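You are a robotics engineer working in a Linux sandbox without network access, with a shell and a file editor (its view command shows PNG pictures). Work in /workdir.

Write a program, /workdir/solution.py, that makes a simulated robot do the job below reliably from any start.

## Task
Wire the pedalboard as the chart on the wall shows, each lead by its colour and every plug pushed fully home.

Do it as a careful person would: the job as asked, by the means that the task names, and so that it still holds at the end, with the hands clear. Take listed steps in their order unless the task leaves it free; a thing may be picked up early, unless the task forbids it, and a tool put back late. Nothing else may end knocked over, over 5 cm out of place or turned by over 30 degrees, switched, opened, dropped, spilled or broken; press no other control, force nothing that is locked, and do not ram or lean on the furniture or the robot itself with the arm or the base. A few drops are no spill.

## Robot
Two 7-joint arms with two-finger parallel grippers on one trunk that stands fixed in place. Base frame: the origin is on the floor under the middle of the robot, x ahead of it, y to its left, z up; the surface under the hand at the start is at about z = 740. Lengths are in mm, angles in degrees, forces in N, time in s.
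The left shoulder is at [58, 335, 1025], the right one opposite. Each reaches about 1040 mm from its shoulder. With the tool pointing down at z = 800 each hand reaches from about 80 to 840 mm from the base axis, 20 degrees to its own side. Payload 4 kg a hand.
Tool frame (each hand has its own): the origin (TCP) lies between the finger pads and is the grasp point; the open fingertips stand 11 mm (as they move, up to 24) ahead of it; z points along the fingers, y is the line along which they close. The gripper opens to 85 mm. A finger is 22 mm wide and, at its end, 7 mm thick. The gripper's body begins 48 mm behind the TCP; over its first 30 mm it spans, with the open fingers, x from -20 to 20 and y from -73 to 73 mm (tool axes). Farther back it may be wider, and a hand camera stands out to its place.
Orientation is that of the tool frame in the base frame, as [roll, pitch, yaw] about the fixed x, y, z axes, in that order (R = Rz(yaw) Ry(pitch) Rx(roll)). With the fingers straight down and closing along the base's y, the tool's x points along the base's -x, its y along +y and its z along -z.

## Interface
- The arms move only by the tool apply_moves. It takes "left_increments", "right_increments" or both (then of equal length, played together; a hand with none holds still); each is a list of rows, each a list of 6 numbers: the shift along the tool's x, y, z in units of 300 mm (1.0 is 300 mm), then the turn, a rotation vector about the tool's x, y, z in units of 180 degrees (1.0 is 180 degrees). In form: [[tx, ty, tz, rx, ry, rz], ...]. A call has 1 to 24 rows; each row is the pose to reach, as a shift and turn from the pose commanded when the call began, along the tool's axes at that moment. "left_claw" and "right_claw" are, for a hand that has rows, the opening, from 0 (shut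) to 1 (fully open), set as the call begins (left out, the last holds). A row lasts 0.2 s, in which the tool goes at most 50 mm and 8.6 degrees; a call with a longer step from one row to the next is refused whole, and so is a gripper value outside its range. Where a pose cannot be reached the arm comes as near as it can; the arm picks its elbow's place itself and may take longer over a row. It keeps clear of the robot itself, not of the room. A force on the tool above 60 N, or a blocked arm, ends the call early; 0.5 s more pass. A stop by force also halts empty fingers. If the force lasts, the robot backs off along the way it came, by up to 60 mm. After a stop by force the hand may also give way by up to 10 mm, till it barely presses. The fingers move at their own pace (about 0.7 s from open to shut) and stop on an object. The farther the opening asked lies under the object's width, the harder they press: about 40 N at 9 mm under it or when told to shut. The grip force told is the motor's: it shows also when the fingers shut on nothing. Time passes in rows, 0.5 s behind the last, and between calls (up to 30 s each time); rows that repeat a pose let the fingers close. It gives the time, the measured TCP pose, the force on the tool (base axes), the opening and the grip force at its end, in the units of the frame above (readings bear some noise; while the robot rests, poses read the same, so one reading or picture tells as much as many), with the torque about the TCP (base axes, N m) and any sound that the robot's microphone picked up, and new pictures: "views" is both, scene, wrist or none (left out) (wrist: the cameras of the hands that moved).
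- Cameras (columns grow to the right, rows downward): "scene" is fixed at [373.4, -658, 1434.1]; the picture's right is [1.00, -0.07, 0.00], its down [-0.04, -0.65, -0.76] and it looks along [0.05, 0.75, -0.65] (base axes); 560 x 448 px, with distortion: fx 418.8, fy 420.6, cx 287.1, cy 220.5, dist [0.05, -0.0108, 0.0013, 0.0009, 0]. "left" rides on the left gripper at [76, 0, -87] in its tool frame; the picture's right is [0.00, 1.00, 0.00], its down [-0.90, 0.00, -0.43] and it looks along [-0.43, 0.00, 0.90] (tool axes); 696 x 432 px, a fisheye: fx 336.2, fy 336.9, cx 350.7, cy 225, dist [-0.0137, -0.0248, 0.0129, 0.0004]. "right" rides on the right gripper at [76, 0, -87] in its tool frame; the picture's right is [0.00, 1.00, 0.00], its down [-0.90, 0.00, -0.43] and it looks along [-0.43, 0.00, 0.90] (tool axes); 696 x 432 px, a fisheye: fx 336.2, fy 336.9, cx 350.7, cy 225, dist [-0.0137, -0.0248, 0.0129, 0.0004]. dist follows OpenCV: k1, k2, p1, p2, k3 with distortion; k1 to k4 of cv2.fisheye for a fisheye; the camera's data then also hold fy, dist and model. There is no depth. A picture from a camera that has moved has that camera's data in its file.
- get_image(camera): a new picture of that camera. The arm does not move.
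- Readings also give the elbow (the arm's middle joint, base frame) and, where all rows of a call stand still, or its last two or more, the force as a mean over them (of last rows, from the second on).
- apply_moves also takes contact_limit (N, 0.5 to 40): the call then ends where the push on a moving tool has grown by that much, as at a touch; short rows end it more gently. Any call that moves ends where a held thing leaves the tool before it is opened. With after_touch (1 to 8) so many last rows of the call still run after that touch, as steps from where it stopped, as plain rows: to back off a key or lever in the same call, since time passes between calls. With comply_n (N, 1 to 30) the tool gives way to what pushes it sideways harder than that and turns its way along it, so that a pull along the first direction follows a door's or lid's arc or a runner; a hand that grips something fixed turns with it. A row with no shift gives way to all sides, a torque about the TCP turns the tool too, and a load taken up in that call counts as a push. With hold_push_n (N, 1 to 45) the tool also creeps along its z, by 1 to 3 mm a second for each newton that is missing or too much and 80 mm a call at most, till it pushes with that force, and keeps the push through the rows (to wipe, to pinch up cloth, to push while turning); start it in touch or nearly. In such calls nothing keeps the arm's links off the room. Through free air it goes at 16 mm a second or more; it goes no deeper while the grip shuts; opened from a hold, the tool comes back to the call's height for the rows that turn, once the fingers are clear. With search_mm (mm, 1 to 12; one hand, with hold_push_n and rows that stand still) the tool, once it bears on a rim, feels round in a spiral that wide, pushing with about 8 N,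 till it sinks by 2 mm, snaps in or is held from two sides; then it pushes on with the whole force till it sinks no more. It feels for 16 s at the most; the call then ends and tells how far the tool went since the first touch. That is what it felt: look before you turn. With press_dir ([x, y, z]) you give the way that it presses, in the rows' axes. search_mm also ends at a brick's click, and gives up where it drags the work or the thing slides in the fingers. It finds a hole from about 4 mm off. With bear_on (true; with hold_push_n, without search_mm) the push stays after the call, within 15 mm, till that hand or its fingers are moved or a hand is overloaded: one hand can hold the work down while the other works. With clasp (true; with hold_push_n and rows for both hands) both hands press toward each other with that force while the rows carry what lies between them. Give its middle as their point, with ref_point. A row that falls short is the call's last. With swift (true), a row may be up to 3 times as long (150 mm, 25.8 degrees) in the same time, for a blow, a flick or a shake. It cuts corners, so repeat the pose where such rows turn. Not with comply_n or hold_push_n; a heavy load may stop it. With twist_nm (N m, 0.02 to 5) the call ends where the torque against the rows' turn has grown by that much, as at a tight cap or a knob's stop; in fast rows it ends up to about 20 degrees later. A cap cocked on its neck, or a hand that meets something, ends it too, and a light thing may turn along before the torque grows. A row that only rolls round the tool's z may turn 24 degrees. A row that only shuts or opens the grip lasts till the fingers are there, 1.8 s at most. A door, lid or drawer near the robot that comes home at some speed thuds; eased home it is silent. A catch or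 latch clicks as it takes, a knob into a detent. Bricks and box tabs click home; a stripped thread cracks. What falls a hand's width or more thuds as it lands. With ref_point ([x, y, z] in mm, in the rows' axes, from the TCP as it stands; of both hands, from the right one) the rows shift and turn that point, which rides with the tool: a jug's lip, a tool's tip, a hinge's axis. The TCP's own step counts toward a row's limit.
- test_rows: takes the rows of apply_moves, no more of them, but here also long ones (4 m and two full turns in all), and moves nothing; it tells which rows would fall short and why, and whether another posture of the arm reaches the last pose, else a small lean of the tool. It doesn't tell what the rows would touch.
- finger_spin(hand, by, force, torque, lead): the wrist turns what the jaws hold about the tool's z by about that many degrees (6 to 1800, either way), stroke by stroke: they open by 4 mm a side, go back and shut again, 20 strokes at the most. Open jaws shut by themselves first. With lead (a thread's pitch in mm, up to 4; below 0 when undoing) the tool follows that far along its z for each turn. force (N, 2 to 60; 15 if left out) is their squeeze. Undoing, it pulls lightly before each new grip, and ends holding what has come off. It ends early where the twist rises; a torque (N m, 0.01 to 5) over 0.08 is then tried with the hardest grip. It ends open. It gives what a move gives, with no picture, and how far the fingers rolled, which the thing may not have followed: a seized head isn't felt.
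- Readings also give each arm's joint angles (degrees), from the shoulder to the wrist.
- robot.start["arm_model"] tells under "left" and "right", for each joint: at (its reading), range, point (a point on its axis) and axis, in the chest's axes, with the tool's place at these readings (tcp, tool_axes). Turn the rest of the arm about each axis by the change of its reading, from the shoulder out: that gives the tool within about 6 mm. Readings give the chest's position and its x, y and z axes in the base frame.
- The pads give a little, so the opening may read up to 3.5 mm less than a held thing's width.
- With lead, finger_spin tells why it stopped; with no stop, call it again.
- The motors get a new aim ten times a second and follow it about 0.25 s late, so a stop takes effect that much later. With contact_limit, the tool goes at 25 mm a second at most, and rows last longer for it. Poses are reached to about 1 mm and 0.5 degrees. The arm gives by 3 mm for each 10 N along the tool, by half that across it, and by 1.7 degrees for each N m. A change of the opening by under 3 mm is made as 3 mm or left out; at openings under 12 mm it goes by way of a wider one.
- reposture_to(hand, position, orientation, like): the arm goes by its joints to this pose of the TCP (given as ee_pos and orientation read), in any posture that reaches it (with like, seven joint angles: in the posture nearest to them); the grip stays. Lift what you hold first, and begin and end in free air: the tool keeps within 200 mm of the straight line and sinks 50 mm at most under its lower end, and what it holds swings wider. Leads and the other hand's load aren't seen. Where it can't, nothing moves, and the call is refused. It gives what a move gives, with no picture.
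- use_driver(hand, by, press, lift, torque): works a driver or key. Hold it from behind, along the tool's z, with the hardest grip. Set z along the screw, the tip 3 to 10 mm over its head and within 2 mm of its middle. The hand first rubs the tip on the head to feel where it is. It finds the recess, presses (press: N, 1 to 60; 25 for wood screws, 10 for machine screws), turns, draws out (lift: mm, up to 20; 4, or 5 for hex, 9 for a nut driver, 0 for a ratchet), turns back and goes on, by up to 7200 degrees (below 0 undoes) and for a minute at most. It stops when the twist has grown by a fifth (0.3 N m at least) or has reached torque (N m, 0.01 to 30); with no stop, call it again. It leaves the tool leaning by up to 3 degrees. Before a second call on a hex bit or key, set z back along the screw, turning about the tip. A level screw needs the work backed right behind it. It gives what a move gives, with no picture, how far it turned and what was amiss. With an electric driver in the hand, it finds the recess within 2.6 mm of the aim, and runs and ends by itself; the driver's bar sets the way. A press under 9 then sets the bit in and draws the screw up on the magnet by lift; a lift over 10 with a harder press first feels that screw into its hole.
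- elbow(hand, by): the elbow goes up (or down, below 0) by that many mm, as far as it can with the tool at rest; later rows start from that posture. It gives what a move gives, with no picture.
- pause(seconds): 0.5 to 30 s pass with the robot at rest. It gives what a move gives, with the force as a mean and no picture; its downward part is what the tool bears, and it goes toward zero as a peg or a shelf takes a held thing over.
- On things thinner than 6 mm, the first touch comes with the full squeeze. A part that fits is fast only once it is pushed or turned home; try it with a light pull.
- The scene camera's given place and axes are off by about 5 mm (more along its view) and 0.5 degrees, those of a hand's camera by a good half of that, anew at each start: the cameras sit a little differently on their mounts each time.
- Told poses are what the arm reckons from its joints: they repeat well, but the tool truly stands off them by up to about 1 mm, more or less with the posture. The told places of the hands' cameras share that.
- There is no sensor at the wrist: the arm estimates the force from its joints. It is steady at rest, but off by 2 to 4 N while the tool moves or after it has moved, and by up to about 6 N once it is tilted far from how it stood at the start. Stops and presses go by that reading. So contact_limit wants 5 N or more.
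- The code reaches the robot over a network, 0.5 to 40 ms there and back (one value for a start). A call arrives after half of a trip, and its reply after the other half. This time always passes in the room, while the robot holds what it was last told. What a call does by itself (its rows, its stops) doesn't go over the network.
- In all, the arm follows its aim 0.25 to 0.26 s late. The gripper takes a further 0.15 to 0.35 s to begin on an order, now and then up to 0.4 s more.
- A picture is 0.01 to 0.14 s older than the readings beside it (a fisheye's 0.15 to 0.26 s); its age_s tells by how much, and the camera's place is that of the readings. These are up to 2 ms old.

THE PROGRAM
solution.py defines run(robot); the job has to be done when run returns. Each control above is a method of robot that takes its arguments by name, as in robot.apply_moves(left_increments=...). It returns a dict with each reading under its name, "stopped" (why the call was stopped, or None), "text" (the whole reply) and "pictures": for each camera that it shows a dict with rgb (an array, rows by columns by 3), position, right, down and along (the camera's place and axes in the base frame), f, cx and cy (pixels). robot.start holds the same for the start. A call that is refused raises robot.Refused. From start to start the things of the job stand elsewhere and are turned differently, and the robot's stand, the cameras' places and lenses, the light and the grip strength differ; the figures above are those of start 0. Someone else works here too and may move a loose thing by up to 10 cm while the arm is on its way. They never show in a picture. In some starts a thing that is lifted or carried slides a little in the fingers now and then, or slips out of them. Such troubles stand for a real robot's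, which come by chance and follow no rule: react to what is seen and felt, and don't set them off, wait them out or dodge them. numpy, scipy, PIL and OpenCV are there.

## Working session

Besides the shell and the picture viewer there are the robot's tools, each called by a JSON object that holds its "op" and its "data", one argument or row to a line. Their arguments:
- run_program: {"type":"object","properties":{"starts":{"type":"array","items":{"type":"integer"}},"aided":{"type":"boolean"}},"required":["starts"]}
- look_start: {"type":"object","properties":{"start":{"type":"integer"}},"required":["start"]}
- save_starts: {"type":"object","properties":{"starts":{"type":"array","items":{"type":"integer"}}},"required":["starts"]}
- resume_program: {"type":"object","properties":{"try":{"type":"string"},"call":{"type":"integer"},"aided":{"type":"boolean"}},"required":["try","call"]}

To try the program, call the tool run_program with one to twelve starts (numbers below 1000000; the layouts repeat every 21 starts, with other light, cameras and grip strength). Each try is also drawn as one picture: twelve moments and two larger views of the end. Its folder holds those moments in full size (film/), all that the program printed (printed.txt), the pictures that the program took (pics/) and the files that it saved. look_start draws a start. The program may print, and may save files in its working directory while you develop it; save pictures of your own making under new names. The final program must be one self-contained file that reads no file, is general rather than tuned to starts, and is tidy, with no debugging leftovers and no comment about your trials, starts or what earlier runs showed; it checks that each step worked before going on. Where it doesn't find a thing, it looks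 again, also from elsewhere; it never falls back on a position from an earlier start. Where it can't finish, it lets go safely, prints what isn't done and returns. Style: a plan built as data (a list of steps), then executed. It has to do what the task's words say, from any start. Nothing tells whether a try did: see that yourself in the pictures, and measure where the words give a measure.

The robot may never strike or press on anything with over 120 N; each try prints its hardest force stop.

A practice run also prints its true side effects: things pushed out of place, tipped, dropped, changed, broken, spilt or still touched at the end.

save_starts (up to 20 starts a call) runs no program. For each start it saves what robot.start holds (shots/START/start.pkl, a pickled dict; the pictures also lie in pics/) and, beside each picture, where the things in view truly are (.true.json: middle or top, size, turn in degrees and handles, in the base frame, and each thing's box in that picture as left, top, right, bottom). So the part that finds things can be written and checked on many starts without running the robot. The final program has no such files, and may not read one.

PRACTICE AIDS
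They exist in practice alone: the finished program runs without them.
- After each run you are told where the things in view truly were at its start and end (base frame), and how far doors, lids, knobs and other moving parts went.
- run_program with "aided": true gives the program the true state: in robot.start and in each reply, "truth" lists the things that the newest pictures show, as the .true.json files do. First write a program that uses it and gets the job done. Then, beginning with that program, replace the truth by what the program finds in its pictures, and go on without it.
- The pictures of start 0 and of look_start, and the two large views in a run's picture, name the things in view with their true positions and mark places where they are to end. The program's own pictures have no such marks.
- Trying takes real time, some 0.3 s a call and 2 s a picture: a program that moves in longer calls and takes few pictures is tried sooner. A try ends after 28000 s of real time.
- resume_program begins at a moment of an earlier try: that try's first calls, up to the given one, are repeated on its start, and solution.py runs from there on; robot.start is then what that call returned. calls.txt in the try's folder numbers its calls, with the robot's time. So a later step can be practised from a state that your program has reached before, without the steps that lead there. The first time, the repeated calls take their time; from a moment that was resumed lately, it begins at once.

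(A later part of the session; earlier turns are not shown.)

View /workdir/tmp/sheet0.png

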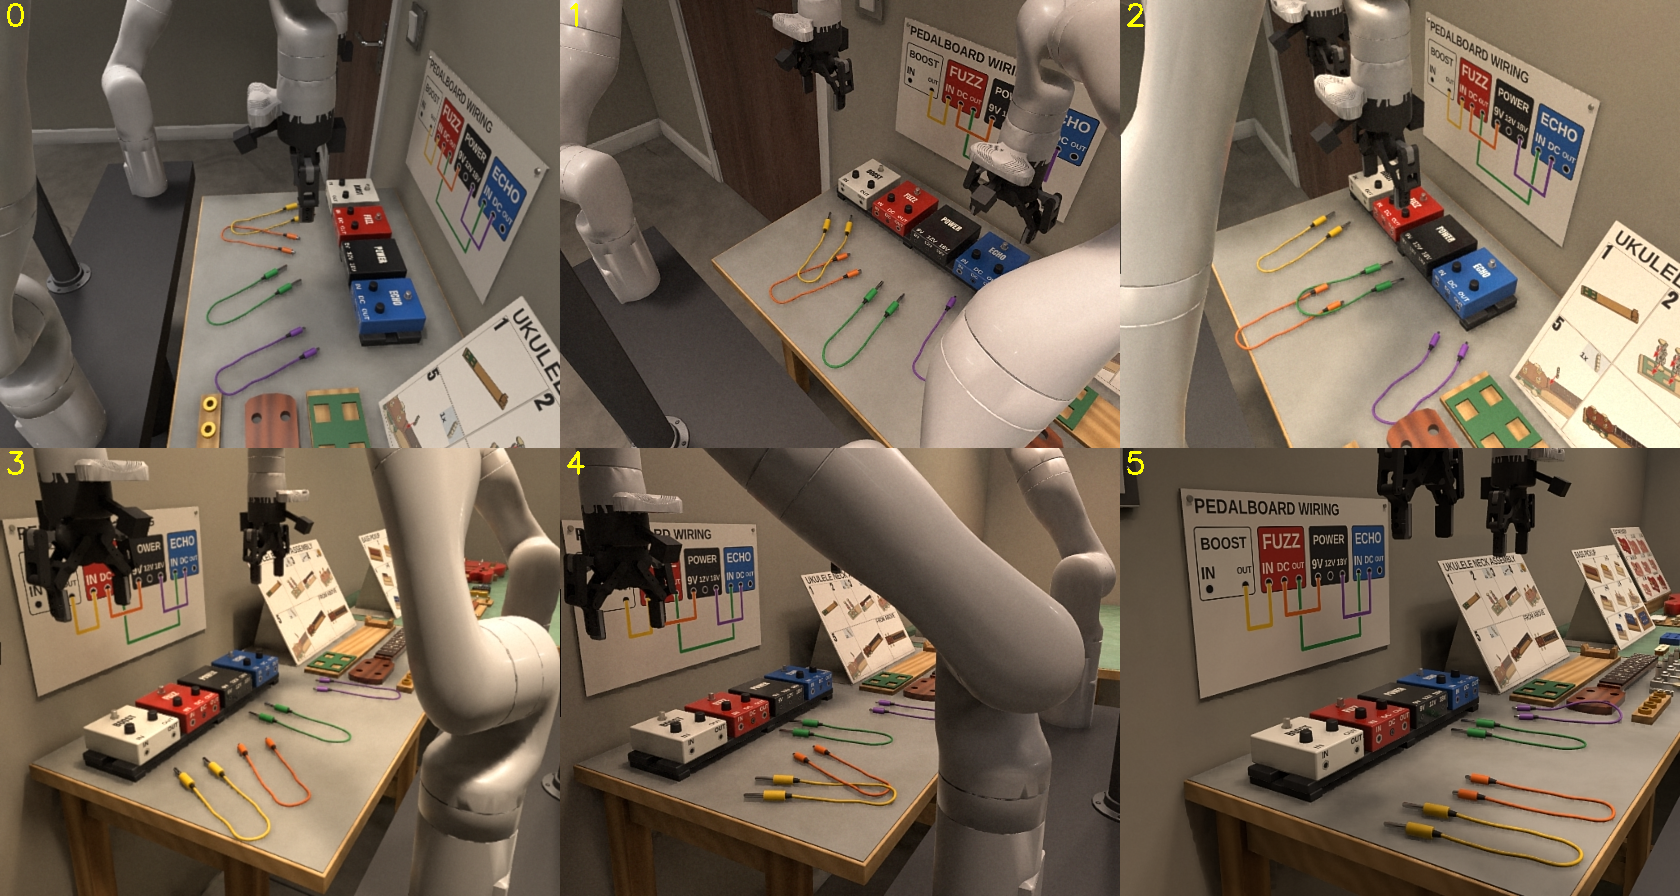

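View /workdir/tmp/sheet1.png

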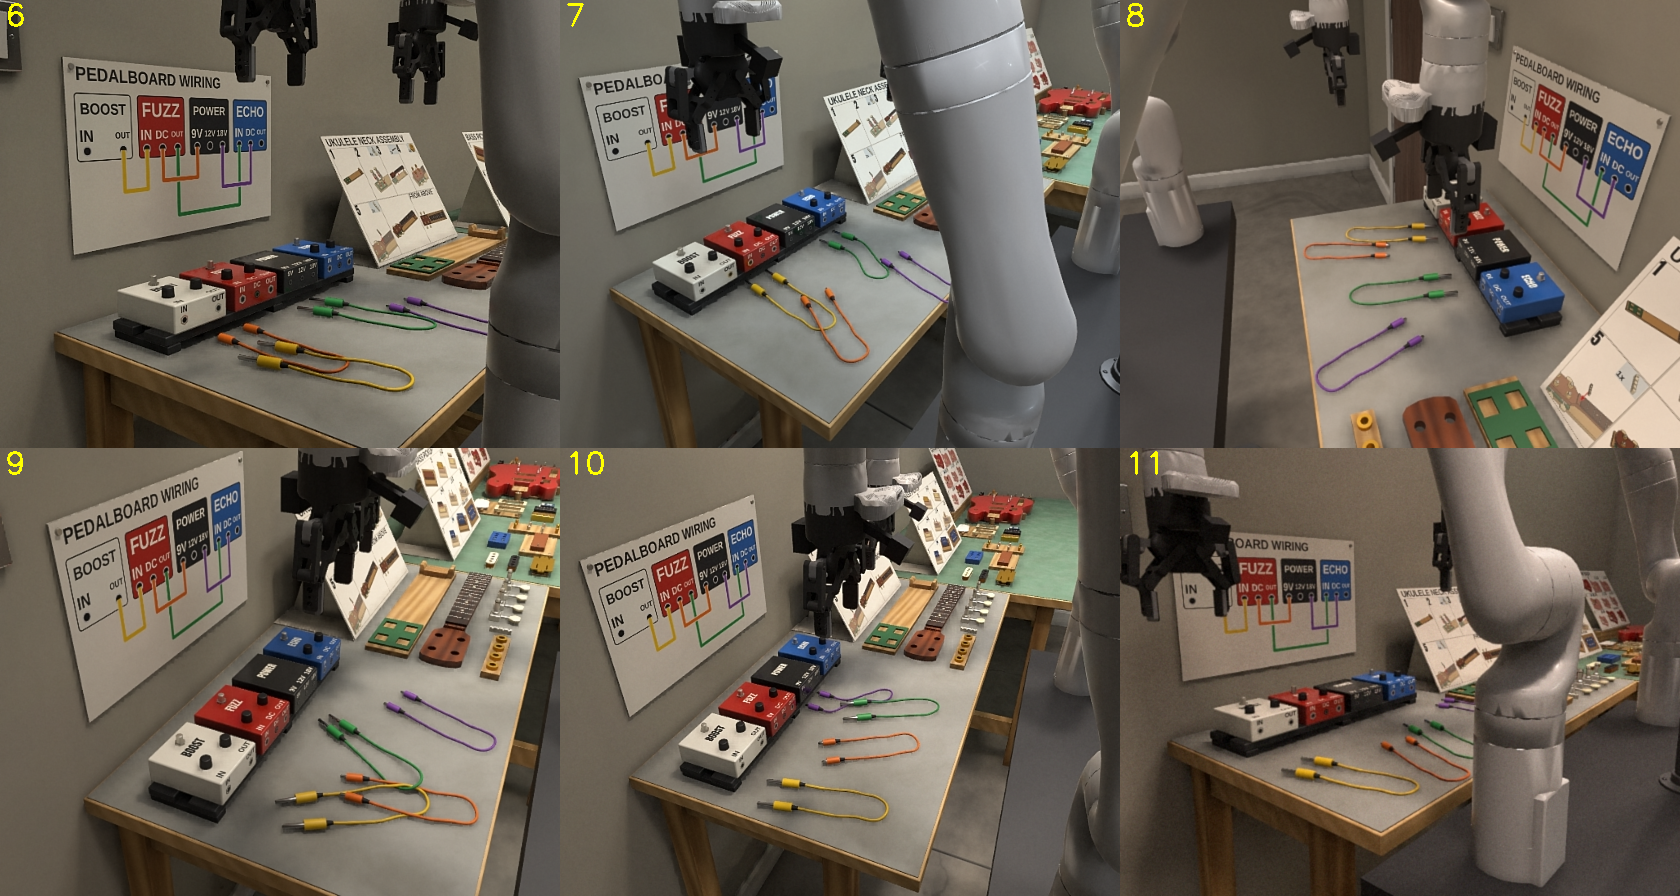

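View /workdir/tmp/sheet2.png

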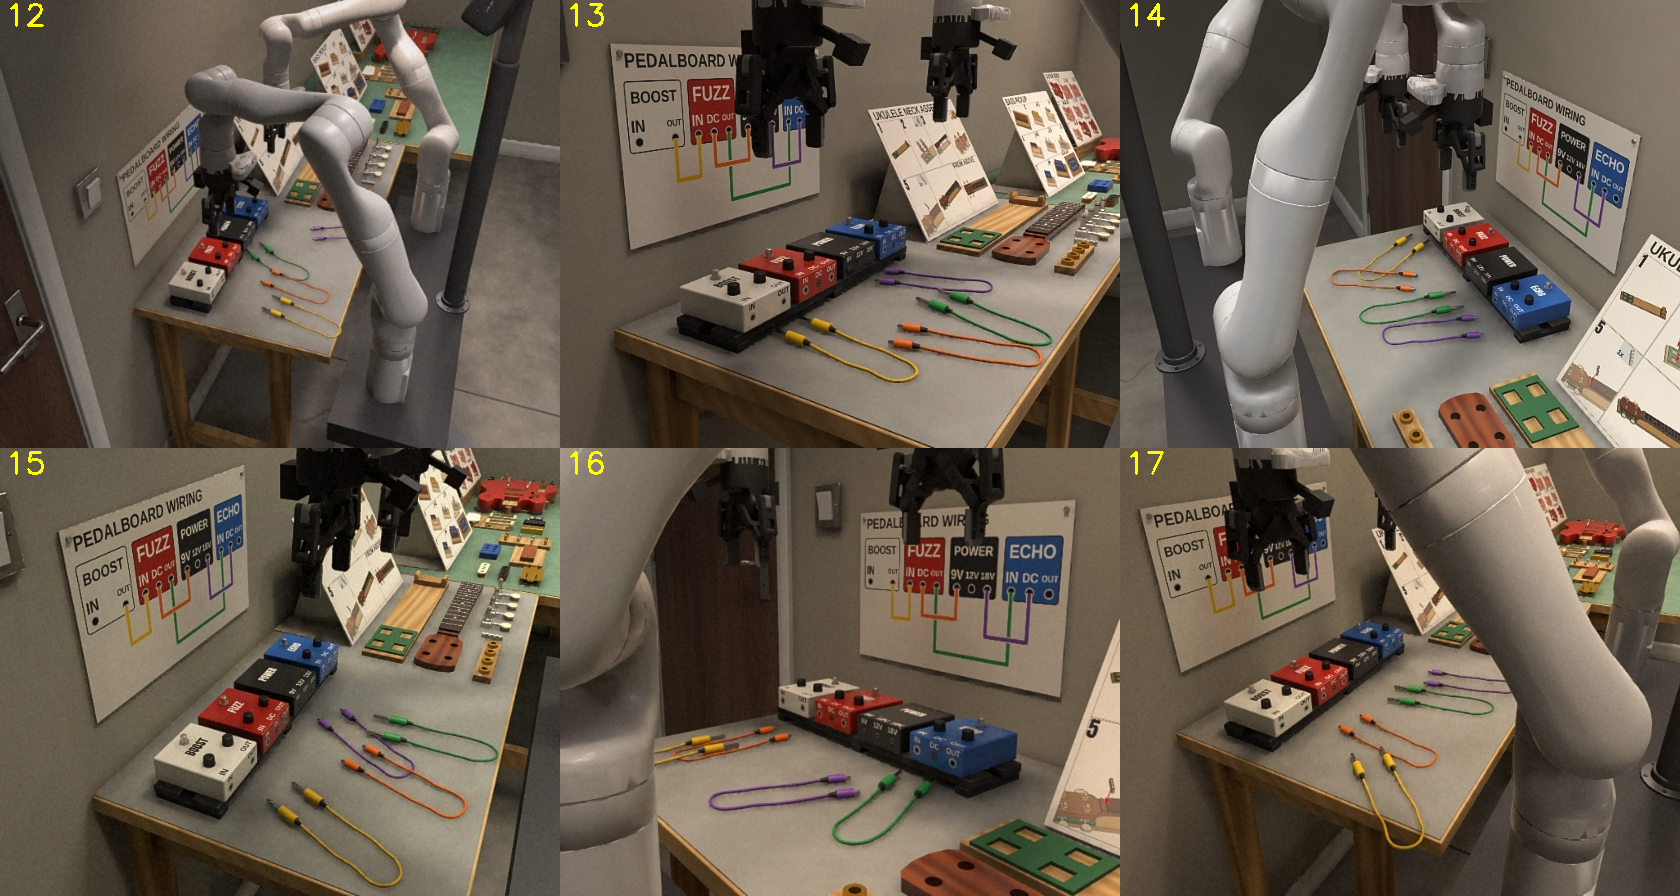

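```bash
cd /workdir; cat > tmp/sheet.py <<'E'
import pickle, numpy as np, cv2, json
def L(i): return pickle.load(open(f'shots/{i}/start.pkl','rb'))
for n,rng in enumerate([range(0,6),range(6,12),range(12,18)]):
    ims=[L(i)['pictures']['right']['rgb'] for i in rng]
    ims=[cv2.putText(np.ascontiguousarray(im),str(i),(5,25),0,1,(255,255,0),2) for im,i in zip(ims,rng)]
    cv2.imwrite(f'tmp/sheet{n}.png',np.vstack([np.hstack(ims[:2]),np.hstack(ims[2:4]),np.hstack(ims[4:])])[:,:,::-1])
names=set()
for i in range(21):
    s=L(i)
    T={}
    for c in ['scene','left','right']:
        for t in json.load(open(f'shots/{i}/pics/000_{c}.true.json'))['things']:
            T[(t['name'],tuple(t['centre']))]=t; names.add(t['name'])
    print(i,s['left_ee_pos'],s['left_orientation'],s['right_ee_pos'],s['right_orientation'],s['chest position'],s['pictures']['right']['f'],s['pictures']['right']['rgb'].shape, s['pictures']['left']['model'])
    print('    ',' | '.join(f"{k[0][0]} {int(k[1][0])},{int(k[1][1])},{int(k[1][2])} y{int(t['yaw'])} t{t['tilt']}" for k,t in T.items() if 'plug' in k[0] or 'holder' in k[0]))
print(names)
E
python3 tmp/sheet.py
```

```text
0 [539.5, 319.7, 1002.6] [-179.9, 0.1, -180.0] [433.5, -153.5, 1051.9] [-180.0, 0.0, 180.0] [0.0, 0.0, 1024.7] 336.2 (432, 696, 3) fisheye
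     y 455,211,747 y-69 t90 | y 473,162,747 y-71 t90 | g 390,-22,747 y-58 t90 | g 418,-66,747 y-58 t90 | o 438,92,746 y-110 t88 | o 423,45,746 y-113 t90 | p 424,-179,746 y-66 t90 | p 445,-227,746 y-66 t90 | b 271,-375,747 y-90 t0
1 [494.6, 225.6, 1047.6] [180.0, 0.0, -179.9] [509.6, -188.8, 988.5] [180.0, 0.0, 180.0] [0.1, 0.0, 1024.9] 336.2 (432, 696, 3) fisheye
     y 462,189,747 y-53 t90 | y 492,147,747 y-53 t90 | g 397,-26,747 y-81 t90 | g 405,-77,747 y-81 t90 | o 414,89,746 y-107 t90 | o 399,39,746 y-107 t90 | p 491,-150,746 y-78 t90 | p 502,-200,746 y-78 t90 | b 271,-375,747 y-90 t0
2 [504.3, 202.1, 1042.5] [180.0, 0.0, -180.0] [442.1, -126.7, 1042.4] [-179.9, 0.0, -179.9] [-0.2, 0.2, 1024.7] 336.2 (432, 696, 3) fisheye
     y 451,193,747 y-74 t90 | y 465,143,747 y-74 t90 | g 482,0,747 y-94 t90 | g 478,-52,747 y-94 t90 | o 365,6,746 y-87 t90 | o 367,-46,746 y-87 t90 | p 483,-206,746 y-56 t90 | p 512,-249,746 y-56 t90 | b 271,-375,747 y-90 t0
3 [517.3, 350.8, 1039.3] [180.0, 0.0, 180.0] [533.6, -103.7, 1002.0] [179.9, 0.1, 180.0] [0.1, -0.0, 1024.6] 336.2 (432, 696, 3) fisheye
     y 479,258,747 y-115 t90 | y 457,211,747 y-115 t90 | g 478,19,747 y-97 t90 | g 473,-33,747 y-97 t90 | o 446,142,746 y-129 t90 | o 413,102,746 y-129 t90 | p 432,-164,746 y-71 t90 | p 449,-214,746 y-71 t90 | b 271,-325,747 y-90 t0
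4 [550.3, 300.7, 991.3] [-180.0, 0.0, -179.9] [502.2, -207.9, 1040.3] [179.9, 0.0, -179.9] [0.2, -0.1, 1024.6] 336.2 (432, 696, 3) fisheye
     y 393,223,747 y-63 t90 | y 410,178,747 y-67 t90 | g 490,9,747 y-77 t90 | g 502,-41,747 y-77 t90 | o 422,95,746 y-108 t90 | o 409,53,746 y-106 t90 | p 408,-178,746 y-79 t90 | p 418,-229,746 y-79 t90 | b 271,-375,747 y-90 t0
5 [432.7, 155.8, 1074.3] [180.0, 0.0, -179.9] [494.4, -226.9, 1036.4] [-180.0, 0.2, 180.0] [0.1, -0.0, 1024.9] 336.2 (432, 696, 3) fisheye
     y 394,243,747 y-80 t90 | y 403,192,747 y-80 t90 | g 487,-78,747 y-80 t90 | g 497,-129,747 y-80 t90 | o 383,130,746 y-80 t90 | o 392,79,746 y-80 t90 | p 445,-206,746 y-63 t90 | p 469,-252,746 y-63 t90 | b 271,-375,747 y-90 t0
6 [420.2, 186.2, 1094.3] [-180.0, 0.0, -180.0] [416.3, -195.1, 1079.2] [-179.9, 0.1, 179.9] [-0.0, -0.1, 1024.8] 336.2 (432, 696, 3) fisheye
     y 427,196,747 y-77 t90 | y 439,145,747 y-79 t90 | g 484,-8,747 y-77 t90 | g 496,-58,747 y-77 t90 | o 514,167,746 y-91 t90 | o 514,115,746 y-91 t90 | p 393,-101,746 y-94 t90 | p 388,-153,746 y-96 t90 | b 271,-375,747 y-90 t0
7 [462.2, 285.4, 1090.6] [180.0, -0.1, 180.0] [437.5, -140.8, 1082.0] [180.0, 0.0, -179.9] [-0.1, -0.0, 1024.9] 336.2 (432, 696, 3) fisheye
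     y 559,177,747 y-98 t90 | y 554,125,747 y-97 t90 | g 545,-44,747 y-87 t90 | g 547,-96,747 y-87 t90 | o 454,151,746 y-119 t89 | o 433,106,746 y-121 t90 | p 405,-53,746 y-107 t90 | p 390,-102,746 y-107 t90 | b 321,-325,747 y-90 t0
8 [445.8, 311.6, 1045.9] [180.0, 0.1, -179.9] [514.3, -175.6, 1041.2] [-180.0, 0.0, 180.0] [-0.0, 0.0, 1024.9] 336.2 (432, 696, 3) fisheye
     y 609,198,747 y-106 t90 | y 595,148,747 y-106 t90 | g 578,15,747 y-97 t90 | g 571,-36,747 y-97 t90 | o 496,155,746 y-111 t90 | o 485,117,746 y-105 t90 | p 468,-86,746 y-70 t90 | p 486,-135,746 y-70 t90 | b 371,-325,747 y-90 t0
9 [433.3, 154.2, 1071.5] [180.0, 0.1, 180.0] [512.2, -180.4, 987.3] [-179.9, -0.1, -180.0] [0.1, 0.2, 1024.8] 336.2 (432, 696, 3) fisheye
     y 431,201,747 y-59 t90 | y 462,160,747 y-52 t90 | g 479,-8,747 y-120 t90 | g 466,-31,747 y-113 t90 | o 391,125,746 y-88 t88 | o 405,85,747 y-76 t87 | p 404,-116,746 y-109 t90 | p 387,-165,746 y-109 t90 | b 271,-375,747 y-90 t0
10 [424.1, 178.0, 1079.7] [180.0, 0.0, -179.9] [502.7, -206.8, 1026.0] [180.0, 0.1, 180.0] [-0.0, -0.1, 1024.8] 336.2 (432, 696, 3) fisheye
     y 508,249,747 y-77 t90 | y 520,198,747 y-77 t90 | g 468,-21,747 y-60 t90 | g 494,-66,747 y-60 t90 | o 466,115,746 y-57 t90 | o 495,71,746 y-57 t90 | p 571,-18,746 y-93 t90 | p 568,-70,746 y-93 t90 | b 321,-375,747 y-90 t0
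11 [484.2, 456.1, 996.6] [-180.0, 0.0, 180.0] [374.5, -34.3, 1023.1] [180.0, 0.0, 180.0] [0.1, -0.1, 1024.8] 336.2 (432, 696, 3) fisheye
     y 411,340,747 y-73 t90 | y 427,290,747 y-73 t90 | g 413,64,747 y-109 t90 | g 396,15,747 y-109 t90 | o 387,168,746 y-108 t90 | o 371,118,746 y-108 t90 | p 464,-118,746 y-70 t90 | p 482,-167,746 y-70 t90 | b 271,-275,747 y-90 t0
12 [469.5, 273.7, 1082.6] [179.9, 0.0, -179.9] [507.0, -195.2, 1025.0] [-180.0, 0.0, -179.9] [-0.2, -0.1, 1024.9] 336.2 (432, 696, 3) fisheye
     y 383,193,747 y-101 t90 | y 373,142,747 y-101 t90 | g 517,-6,747 y-122 t90 | g 490,-51,747 y-122 t90 | o 436,94,746 y-100 t90 | o 427,43,746 y-100 t90 | p 354,-146,746 y-64 t90 | p 377,-193,746 y-64 t90 | b 271,-375,747 y-90 t0
13 [511.6, 183.1, 1018.4] [-180.0, 0.1, -179.9] [495.3, -223.4, 1022.8] [-180.0, 0.1, -179.9] [0.0, 0.0, 1024.6] 336.2 (432, 696, 3) fisheye
     y 559,130,747 y-96 t90 | y 554,78,747 y-96 t90 | g 446,-76,747 y-105 t90 | g 433,-127,747 y-105 t90 | o 424,63,746 y-75 t90 | o 437,13,746 y-75 t90 | p 554,-125,746 y-70 t90 | p 572,-174,746 y-70 t90 | b 321,-425,747 y-90 t0
14 [477.5, 260.1, 1004.1] [-180.0, 0.0, -179.9] [437.7, -139.5, 1082.9] [180.0, 0.0, -179.9] [0.2, -0.1, 1024.8] 336.2 (432, 696, 3) fisheye
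     y 477,217,747 y-63 t90 | y 505,173,747 y-59 t90 | g 467,-22,747 y-98 t90 | g 460,-74,747 y-98 t90 | o 434,76,746 y-120 t88 | o 409,28,746 y-123 t90 | p 484,-114,746 y-106 t90 | p 470,-164,746 y-106 t90 | b 271,-375,747 y-90 t0
15 [433.1, 154.4, 1092.9] [180.0, -0.1, -179.9] [434.1, -151.8, 1051.4] [180.0, 0.0, -180.0] [-0.0, -0.0, 1024.8] 336.2 (432, 696, 3) fisheye
     y 468,200,747 y-111 t90 | y 449,151,747 y-111 t90 | g 387,-35,747 y-86 t90 | g 390,-87,747 y-86 t90 | o 413,62,746 y-104 t90 | o 395,12,746 y-110 t88 | p 492,-22,746 y-120 t90 | p 466,-67,746 y-120 t90 | b 271,-375,747 y-90 t0
16 [443.5, 118.5, 1042.3] [-180.0, -0.1, -179.9] [471.1, -270.9, 1075.7] [-180.0, 0.1, 180.0] [-0.1, 0.0, 1024.8] 336.2 (432, 696, 3) fisheye
     y 374,151,747 y-93 t90 | y 372,99,747 y-93 t88 | g 497,-168,747 y-67 t90 | g 517,-216,747 y-67 t90 | o 480,136,746 y-92 t90 | o 478,84,746 y-92 t90 | p 441,-117,746 y-115 t90 | p 419,-164,746 y-115 t90 | b 271,-425,747 y-90 t0
17 [494.0, 226.7, 1055.4] [180.0, 0.0, 180.0] [518.3, -162.2, 1027.1] [-180.0, 0.0, 180.0] [0.1, 0.0, 1024.8] 336.2 (432, 696, 3) fisheye
     y 391,213,747 y-130 t90 | y 358,173,747 y-130 t90 | g 425,-2,747 y-76 t90 | g 438,-52,747 y-76 t90 | o 465,139,746 y-104 t90 | o 453,88,746 y-104 t90 | p 405,-97,746 y-74 t90 | p 419,-147,746 y-74 t90 | b 271,-375,747 y-90 t0
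18 [446.9, 105.7, 1034.6] [180.0, 0.0, 179.9] [464.8, -282.0, 1054.3] [179.9, 0.1, 180.0] [-0.0, -0.1, 1025.0] 336.2 (432, 696, 3) fisheye
     y 475,110,747 y-81 t90 | y 482,59,747 y-84 t90 | g 505,-130,747 y-81 t90 | g 513,-181,747 y-81 t90 | o 431,6,746 y-112 t89 | o 423,-41,746 y-114 t90 | p 438,-266,746 y-68 t90 | p 457,-314,746 y-68 t90 | b 321,-475,747 y-90 t0
19 [489.0, 236.8, 989.3] [-179.9, 0.1, -179.9] [511.4, -184.8, 1031.6] [-180.0, 0.1, -180.0] [-0.2, -0.0, 1024.9] 336.2 (432, 696, 3) fisheye
     y 485,142,747 y-77 t90 | y 496,92,747 y-77 t90 | g 366,-10,747 y-68 t88 | g 385,-59,747 y-68 t90 | o 476,10,746 y-93 t90 | o 473,-42,746 y-93 t90 | p 465,-125,746 y-95 t90 | p 461,-177,746 y-95 t90 | b 271,-375,747 y-90 t0
20 [479.7, 256.1, 1067.9] [179.9, 0.1, -179.9] [503.3, -203.6, 1011.3] [180.0, 0.0, -179.9] [0.1, 0.0, 1024.7] 336.2 (432, 696, 3) fisheye
     y 489,204,747 y-103 t90 | y 478,154,747 y-103 t90 | g 482,-47,747 y-68 t90 | g 502,-95,747 y-67 t88 | o 418,1,746 y-95 t90 | o 413,-51,746 y-95 t90 | p 500,-161,746 y-111 t90 | p 476,-206,746 y-113 t90 | b 271,-375,747 y-90 t0
{'yellow patch lead', 'yellow patch plug', 'bushing holder', 'green patch plug', 'purple power plug', 'orange power lead', 'green patch lead', 'knurled bushing nut', 'orange power plug', 'door lever', 'purple power lead'}
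```

View /workdir/tmp/sheet0.png

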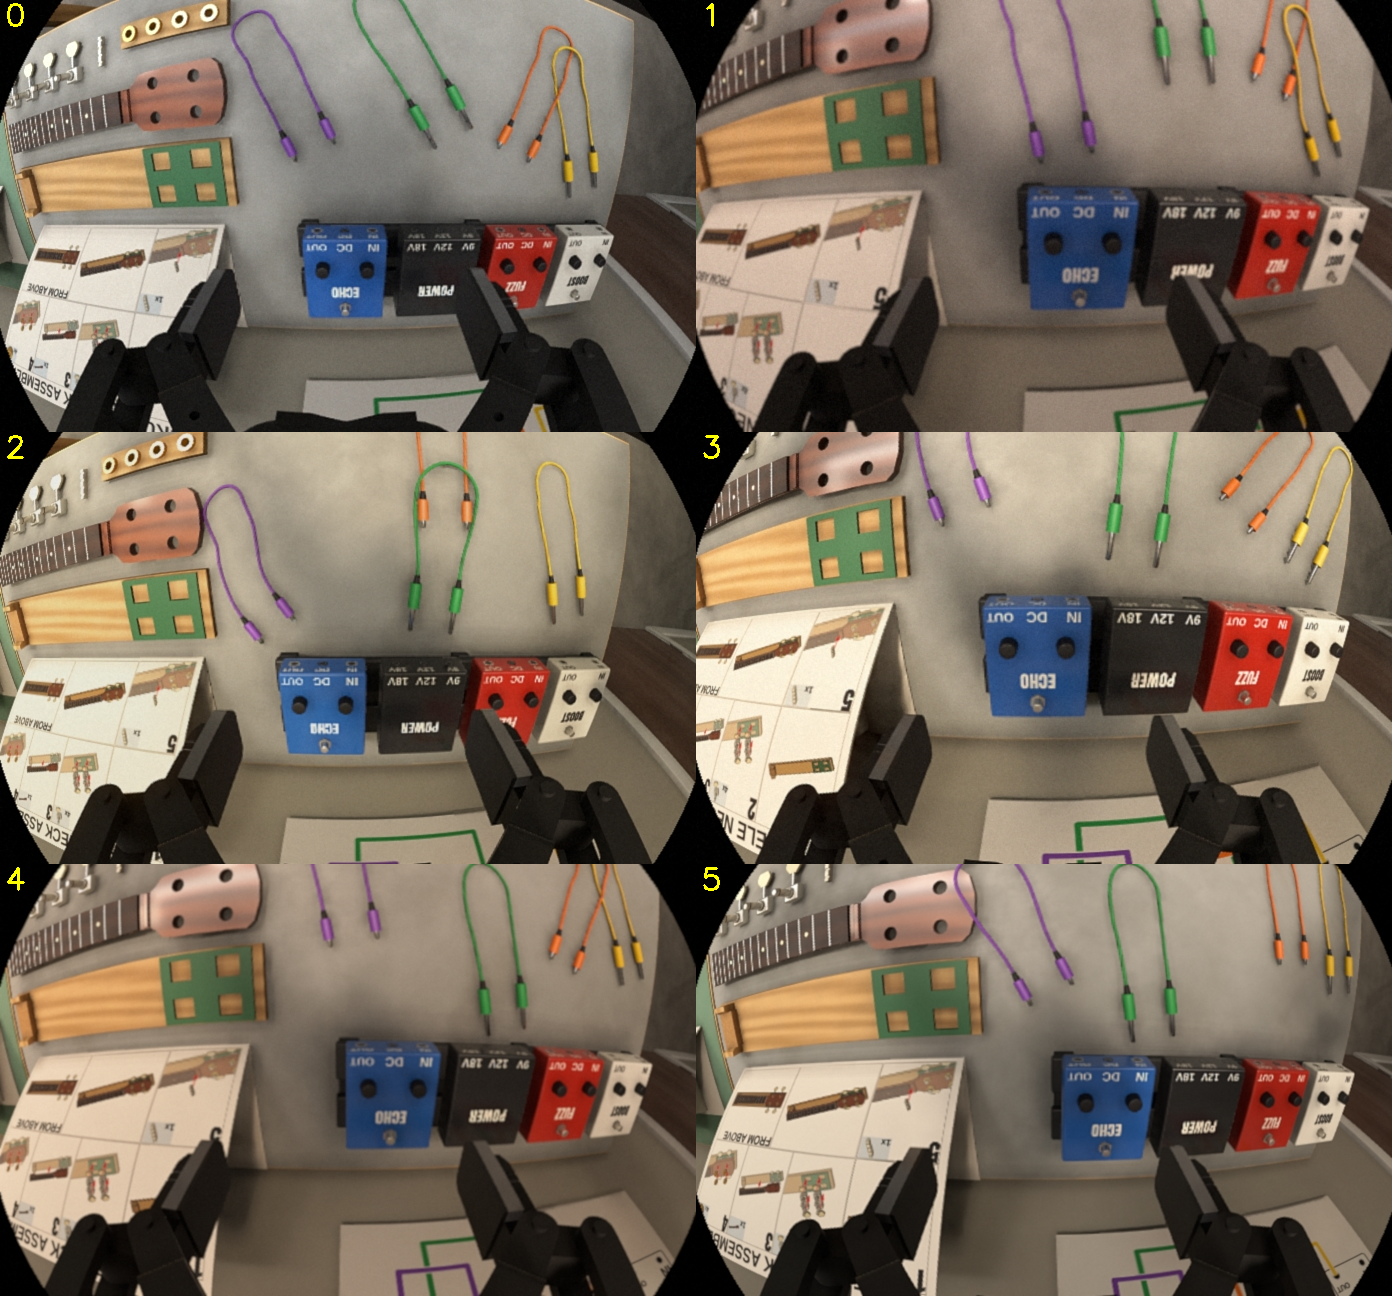

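```bash
cd /workdir; cat > tmp/base.py <<'E'
import numpy as np, cv2, pickle, time
from scipy.spatial.transform import Rotation as Rot
DOWN=np.diag([-1.,1.,-1.])
def ori(yaw=0,tilt=0):
    return Rot.from_euler('z',yaw,degrees=True).as_matrix()@Rot.from_euler('y',-tilt,degrees=True).as_matrix()@DOWN
class Bot:
    def __init__(s,robot):
        s.r=robot; s.last=robot.start; s.log=[]
        s.cmd={h:s.pose(h) for h in ('left','right')}
    def pose(s,h):
        return np.array(s.last[h+'_ee_pos'],float),Rot.from_euler('xyz',s.last[h+'_orientation'],degrees=True).as_matrix()
    def call(s,name,**k):
        s.last=getattr(s.r,name)(**k); return s.last
    def go(s,h,p=None,R=None,claw=None,views='none',step=40,hold=0,**kw):
        p0,R0=s.cmd[h]
        p=p0 if p is None else np.array(p,float); R=R0 if R is None else R
        d=R0.T@(p-p0); w=Rot.from_matrix(R0.T@R).as_rotvec(degrees=True)
        n=int(max(1,np.ceil(np.linalg.norm(d)/step),np.ceil(np.linalg.norm(w)/8)))
        rows=[list(d*min(i,n)/n/300)+list(w*min(i,n)/n/180) for i in range(1,n+1+hold)]
        k={h+'_increments':rows,'views':views}; k.update(kw)
        if claw is not None: k[h+'_claw']=claw
        o=s.call('apply_moves',**k)
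        s.cmd[h]=(p,R) if not o['stopped'] else s.pose(h)
        q,Q=s.pose(h)
        print(h,'t',o['time'],'want',np.round(p,1),'got',q,'rot err %.2f'%np.degrees(Rot.from_matrix(Q.T@R).magnitude()),'F',o[h+'_ft_force'],'w',o[h+'_grip_width'],o[h+'_grasp_force'],o['stopped'])
        return o
    def pic(s,c):
        o=s.r.get_image(camera=c); p=o['pictures'][c]
        s.log.append(dict(cam=c,pic=p,read={k:v for k,v in s.last.items() if k!='pictures'}))
        return p
    def save(s): pickle.dump(s.log,open('log.pkl','wb'))
E
cat tmp/base.py > solution.py; cat >> solution.py <<'E'
def run(robot):
    b=Bot(robot); t0=time.time()
    b.go('left',[400,420,1000],ori())
    print(b.last['text'])
    o=robot.get_image(camera='right'); print({k:v for k,v in o.items() if k!='pictures'})
    for p,y,t in [([500,-100,900],0,0),([520,-100,830],0,0),([520,-20,830],0,0),([520,70,830],0,0),([520,160,830],0,0),([520,70,850],0,30),([520,-70,850],0,30),
                  ([520,0,860],35,20),([520,0,860],-35,20),([520,0,950],0,70),([400,-40,800],25,0),([420,-200,800],25,0)]:
        b.go('right',p,ori(y,t),hold=1); b.pic('right')
    b.go('right',[420,-200,950],ori(0,0))
    b.pic('scene')
    b.save(); print(time.time()-t0)
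    import os; print(os.getcwd())
E
```

```text
(no output)
```

{"op": "run_program", "data": {
  "starts": [0]
}}

```text
start 0: the program ran to its end; ended at 25 s after 28 calls; force stops 0; side effects: none; picture: runs/003_start0/film.png
truly, at the start (base frame, mm): yellow patch lead middle [359.0, 150.0, 744.0]; yellow patch plug middle [455.0, 211.0, 747.0], turned -69.0 degrees; yellow patch plug middle [473.0, 162.0, 747.0], turned -71.0 degrees; green patch lead middle [310.0, -102.0, 743.0]; green patch plug middle [390.0, -22.0, 747.0], turned -58.0 degrees; green patch plug middle [418.0, -66.0, 747.0], turned -58.0 degrees; orange power lead middle [336.0, 104.0, 744.0]; orange power plug middle [438.0, 92.0, 746.0], turned -110.0 degrees; orange power plug middle [423.0, 45.0, 746.0], turned -113.0 degrees; purple power lead middle [342.0, -245.0, 743.0]; purple power plug middle [424.0, -179.0, 746.0], turned -66.0 degrees; purple power plug middle [445.0, -227.0, 746.0], turned -66.0 degrees; knurled bushing nut middle [271.0, -315.0, 755.0], turned -90.0 degrees; knurled bushing nut middle [271.0, -355.0, 755.0], turned -90.0 degrees; bushing holder middle [271.0, -375.0, 747.0], turned -90.0 degrees; door lever middle [772.0, 661.0, 1021.0], turned to -0.0 degrees (shut 0.0, open 40.0)
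truly, at the end (base frame, mm): yellow patch lead middle [359.0, 150.0, 744.0]; yellow patch plug middle [455.0, 211.0, 747.0], turned -69.0 degrees; yellow patch plug middle [473.0, 162.0, 747.0], turned -71.0 degrees; green patch lead middle [310.0, -102.0, 743.0]; green patch plug middle [390.0, -22.0, 747.0], turned -58.0 degrees; green patch plug middle [418.0, -66.0, 747.0], turned -58.0 degrees; orange power lead middle [336.0, 104.0, 744.0]; orange power plug middle [438.0, 92.0, 746.0], turned -110.0 degrees; orange power plug middle [423.0, 45.0, 746.0], turned -113.0 degrees; purple power lead middle [342.0, -245.0, 743.0]; purple power plug middle [424.0, -179.0, 746.0], turned -66.0 degrees; purple power plug middle [445.0, -227.0, 746.0], turned -66.0 degrees; knurled bushing nut middle [271.0, -315.0, 755.0], turned -90.0 degrees; knurled bushing nut middle [271.0, -355.0, 755.0], turned -90.0 degrees; bushing holder middle [271.0, -375.0, 747.0], turned -90.0 degrees; knurled bushing nut middle [271.0, -395.0, 755.0], turned -90.0 degrees
truly, parts that move: door lever turns from 0 (shut) to 40 (open) degrees: -0 at the start, -0 to -0 on the way, -0 at the end
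left t 1.6 want [ 400.  420. 1000.] got [ 400.2  419.7 1000.5] rot err 0.32 F [-0.3, -1.1, -0.3] w 85.2 0.1 None
time: 1.6
left_ee_pos: [400.2, 419.7, 1000.5]
left_orientation: [180.0, 0.3, 179.9]
left_ft_force: [-0.3, -1.1, -0.3]
left_wrist_torque: [0.06, -0.11, -0.07]
left_grip_width: 85.2
left_grasp_force: 0.1
left_joint angles: [-64.3, 18.5, -63.2, 104.4, 17.7, 67.7, 175.6]
left_elbow: [108.0, 449.1, 1426.0]
right_ee_pos: [433.6, -153.5, 1051.9]
right_orientation: [-180.0, 0.0, 180.0]
right_ft_force: [0.3, 1.3, -0.5]
right_wrist_torque: [-0.23, 0.1, 0.02]
right_grip_width: 85.2
right_grasp_force: 0.0
right_joint angles: [-5.9, 19.8, -43.5, 87.1, 13.7, 78.6, 141.4]
right_elbow: [196.9, -351.0, 1421.9]
left joints allow a turn about the tool's z of: [50.0, -360.0]
chest position: [0.0, 0.0, 1024.7]
chest axes: [[1.0, 0.0, 0.0], [0.0, 1.0, 0.0], [0.0, 0.0, 1.0]]
{'stopped': None, 'text': 'taken', 'taken': ''}
right t 3.4 want [ 500. -100.  900.] got [ 500.  -100.2  899.9] rot err 0.00 F [-0.8, 0.4, 0.7] w 85.2 0.1 None
right t 4.5 want [ 520. -100.  830.] got [ 520.  -100.1  830.2] rot err 0.00 F [-0.9, 0.4, 0.9] w 85.2 0.1 None
right t 5.7 want [520. -20. 830.] got [519.9 -19.8 829.8] rot err 0.00 F [-0.4, 2.1, 0.3] w 85.2 0.1 None
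right t 7.0 want [520.  70. 830.] got [520.3  70.2 830.2] rot err 0.00 F [-0.9, 1.3, 1.2] w 85.2 0.1 None
right t 8.6 want [520. 160. 830.] got [520.3 159.9 830.8] rot err 0.10 F [1.1, 0.4, 0.0] w 85.2 0.1 None
right t 10.2 want [520.  70. 850.] got [519.9  69.7 850.5] rot err 0.33 F [-1.4, 0.8, 0.9] w 85.2 0.0 None
right t 11.8 want [520. -70. 850.] got [520.2 -70.7 850.6] rot err 0.33 F [-0.7, 0.0, 2.0] w 85.2 0.2 None
right t 13.6 want [520.   0. 860.] got [5.204e+02 1.000e-01 8.606e+02] rot err 0.36 F [-0.9, 2.1, -0.2] w 85.2 0.1 None
right t 16.1 want [520.   0. 860.] got [ 5.199e+02 -1.000e-01  8.605e+02] rot err 0.34 F [-0.4, 0.0, 1.8] w 85.2 0.1 None
right t 18.5 want [520.   0. 950.] got [5.203e+02 3.000e-01 9.499e+02] rot err 0.16 F [-2.2, 0.7, 3.6] w 85.2 0.0 None
right t 21.5 want [400. -40. 800.] got [400.1 -39.7 800.8] rot err 0.25 F [0.1, 0.0, 1.0] w 85.2 0.0 None
right t 23.3 want [ 420. -200.  800.] got [ 419.8 -200.3  800.5] rot err 0.17 F [-1.5, 0.8, -1.0] w 85.2 0.0 None
right t 24.7 want [ 420. -200.  950.] got [ 420.4 -200.2  950.3] rot err 0.28 F [0.2, 1.0, -0.1] w 85.2 0.1 None
28.994279146194458
/workdir/runs/003_start0
```

```bash
cd /workdir; ls runs/003_start0 runs/003_start0/pics; cat > tmp/mont.py <<'E'
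import sys,cv2,numpy as np
# mont.py out ncols scale files...
out,nc,sc=sys.argv[1],int(sys.argv[2]),float(sys.argv[3])
ims=[]
for f in sys.argv[4:]:
    im=cv2.imread(f); im=cv2.resize(im,(int(696*sc),int(432*sc)),interpolation=cv2.INTER_CUBIC if sc>1 else cv2.INTER_AREA)
    cv2.putText(im,f.split('/')[-1][:-4],(5,18),0,.6,(0,255,255),2); ims.append(im)
while len(ims)%nc: ims.append(ims[0]*0)
cv2.imwrite(out,np.vstack([np.hstack(ims[i:i+nc]) for i in range(0,len(ims),nc)]))
E
python3 tmp/mont.py tmp/a.png 2 1 $(ls runs/003_start0/pics/*right.png | sed -n 2,7p); python3 tmp/mont.py tmp/b.png 2 1 $(ls runs/003_start0/pics/*right.png | sed -n 8,14p)
```

```text
runs/003_start0:
calls.txt
film
film.png
log.pkl
pics
printed.txt
solution.py

runs/003_start0/pics:
000_left.json
000_left.png
000_right.json
000_right.png
000_scene.json
000_scene.png
002_right.json
002_right.png
004_right.json
004_right.png
006_right.json
006_right.png
009_right.json
009_right.png
011_right.json
011_right.png
013_right.json
013_right.png
015_right.json
015_right.png
018_right.json
018_right.png
020_right.json
020_right.png
022_right.json
022_right.png
025_right.json
025_right.png
027_right.json
027_right.png
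029_right.json
029_right.png
032_scene.json
032_scene.png
```

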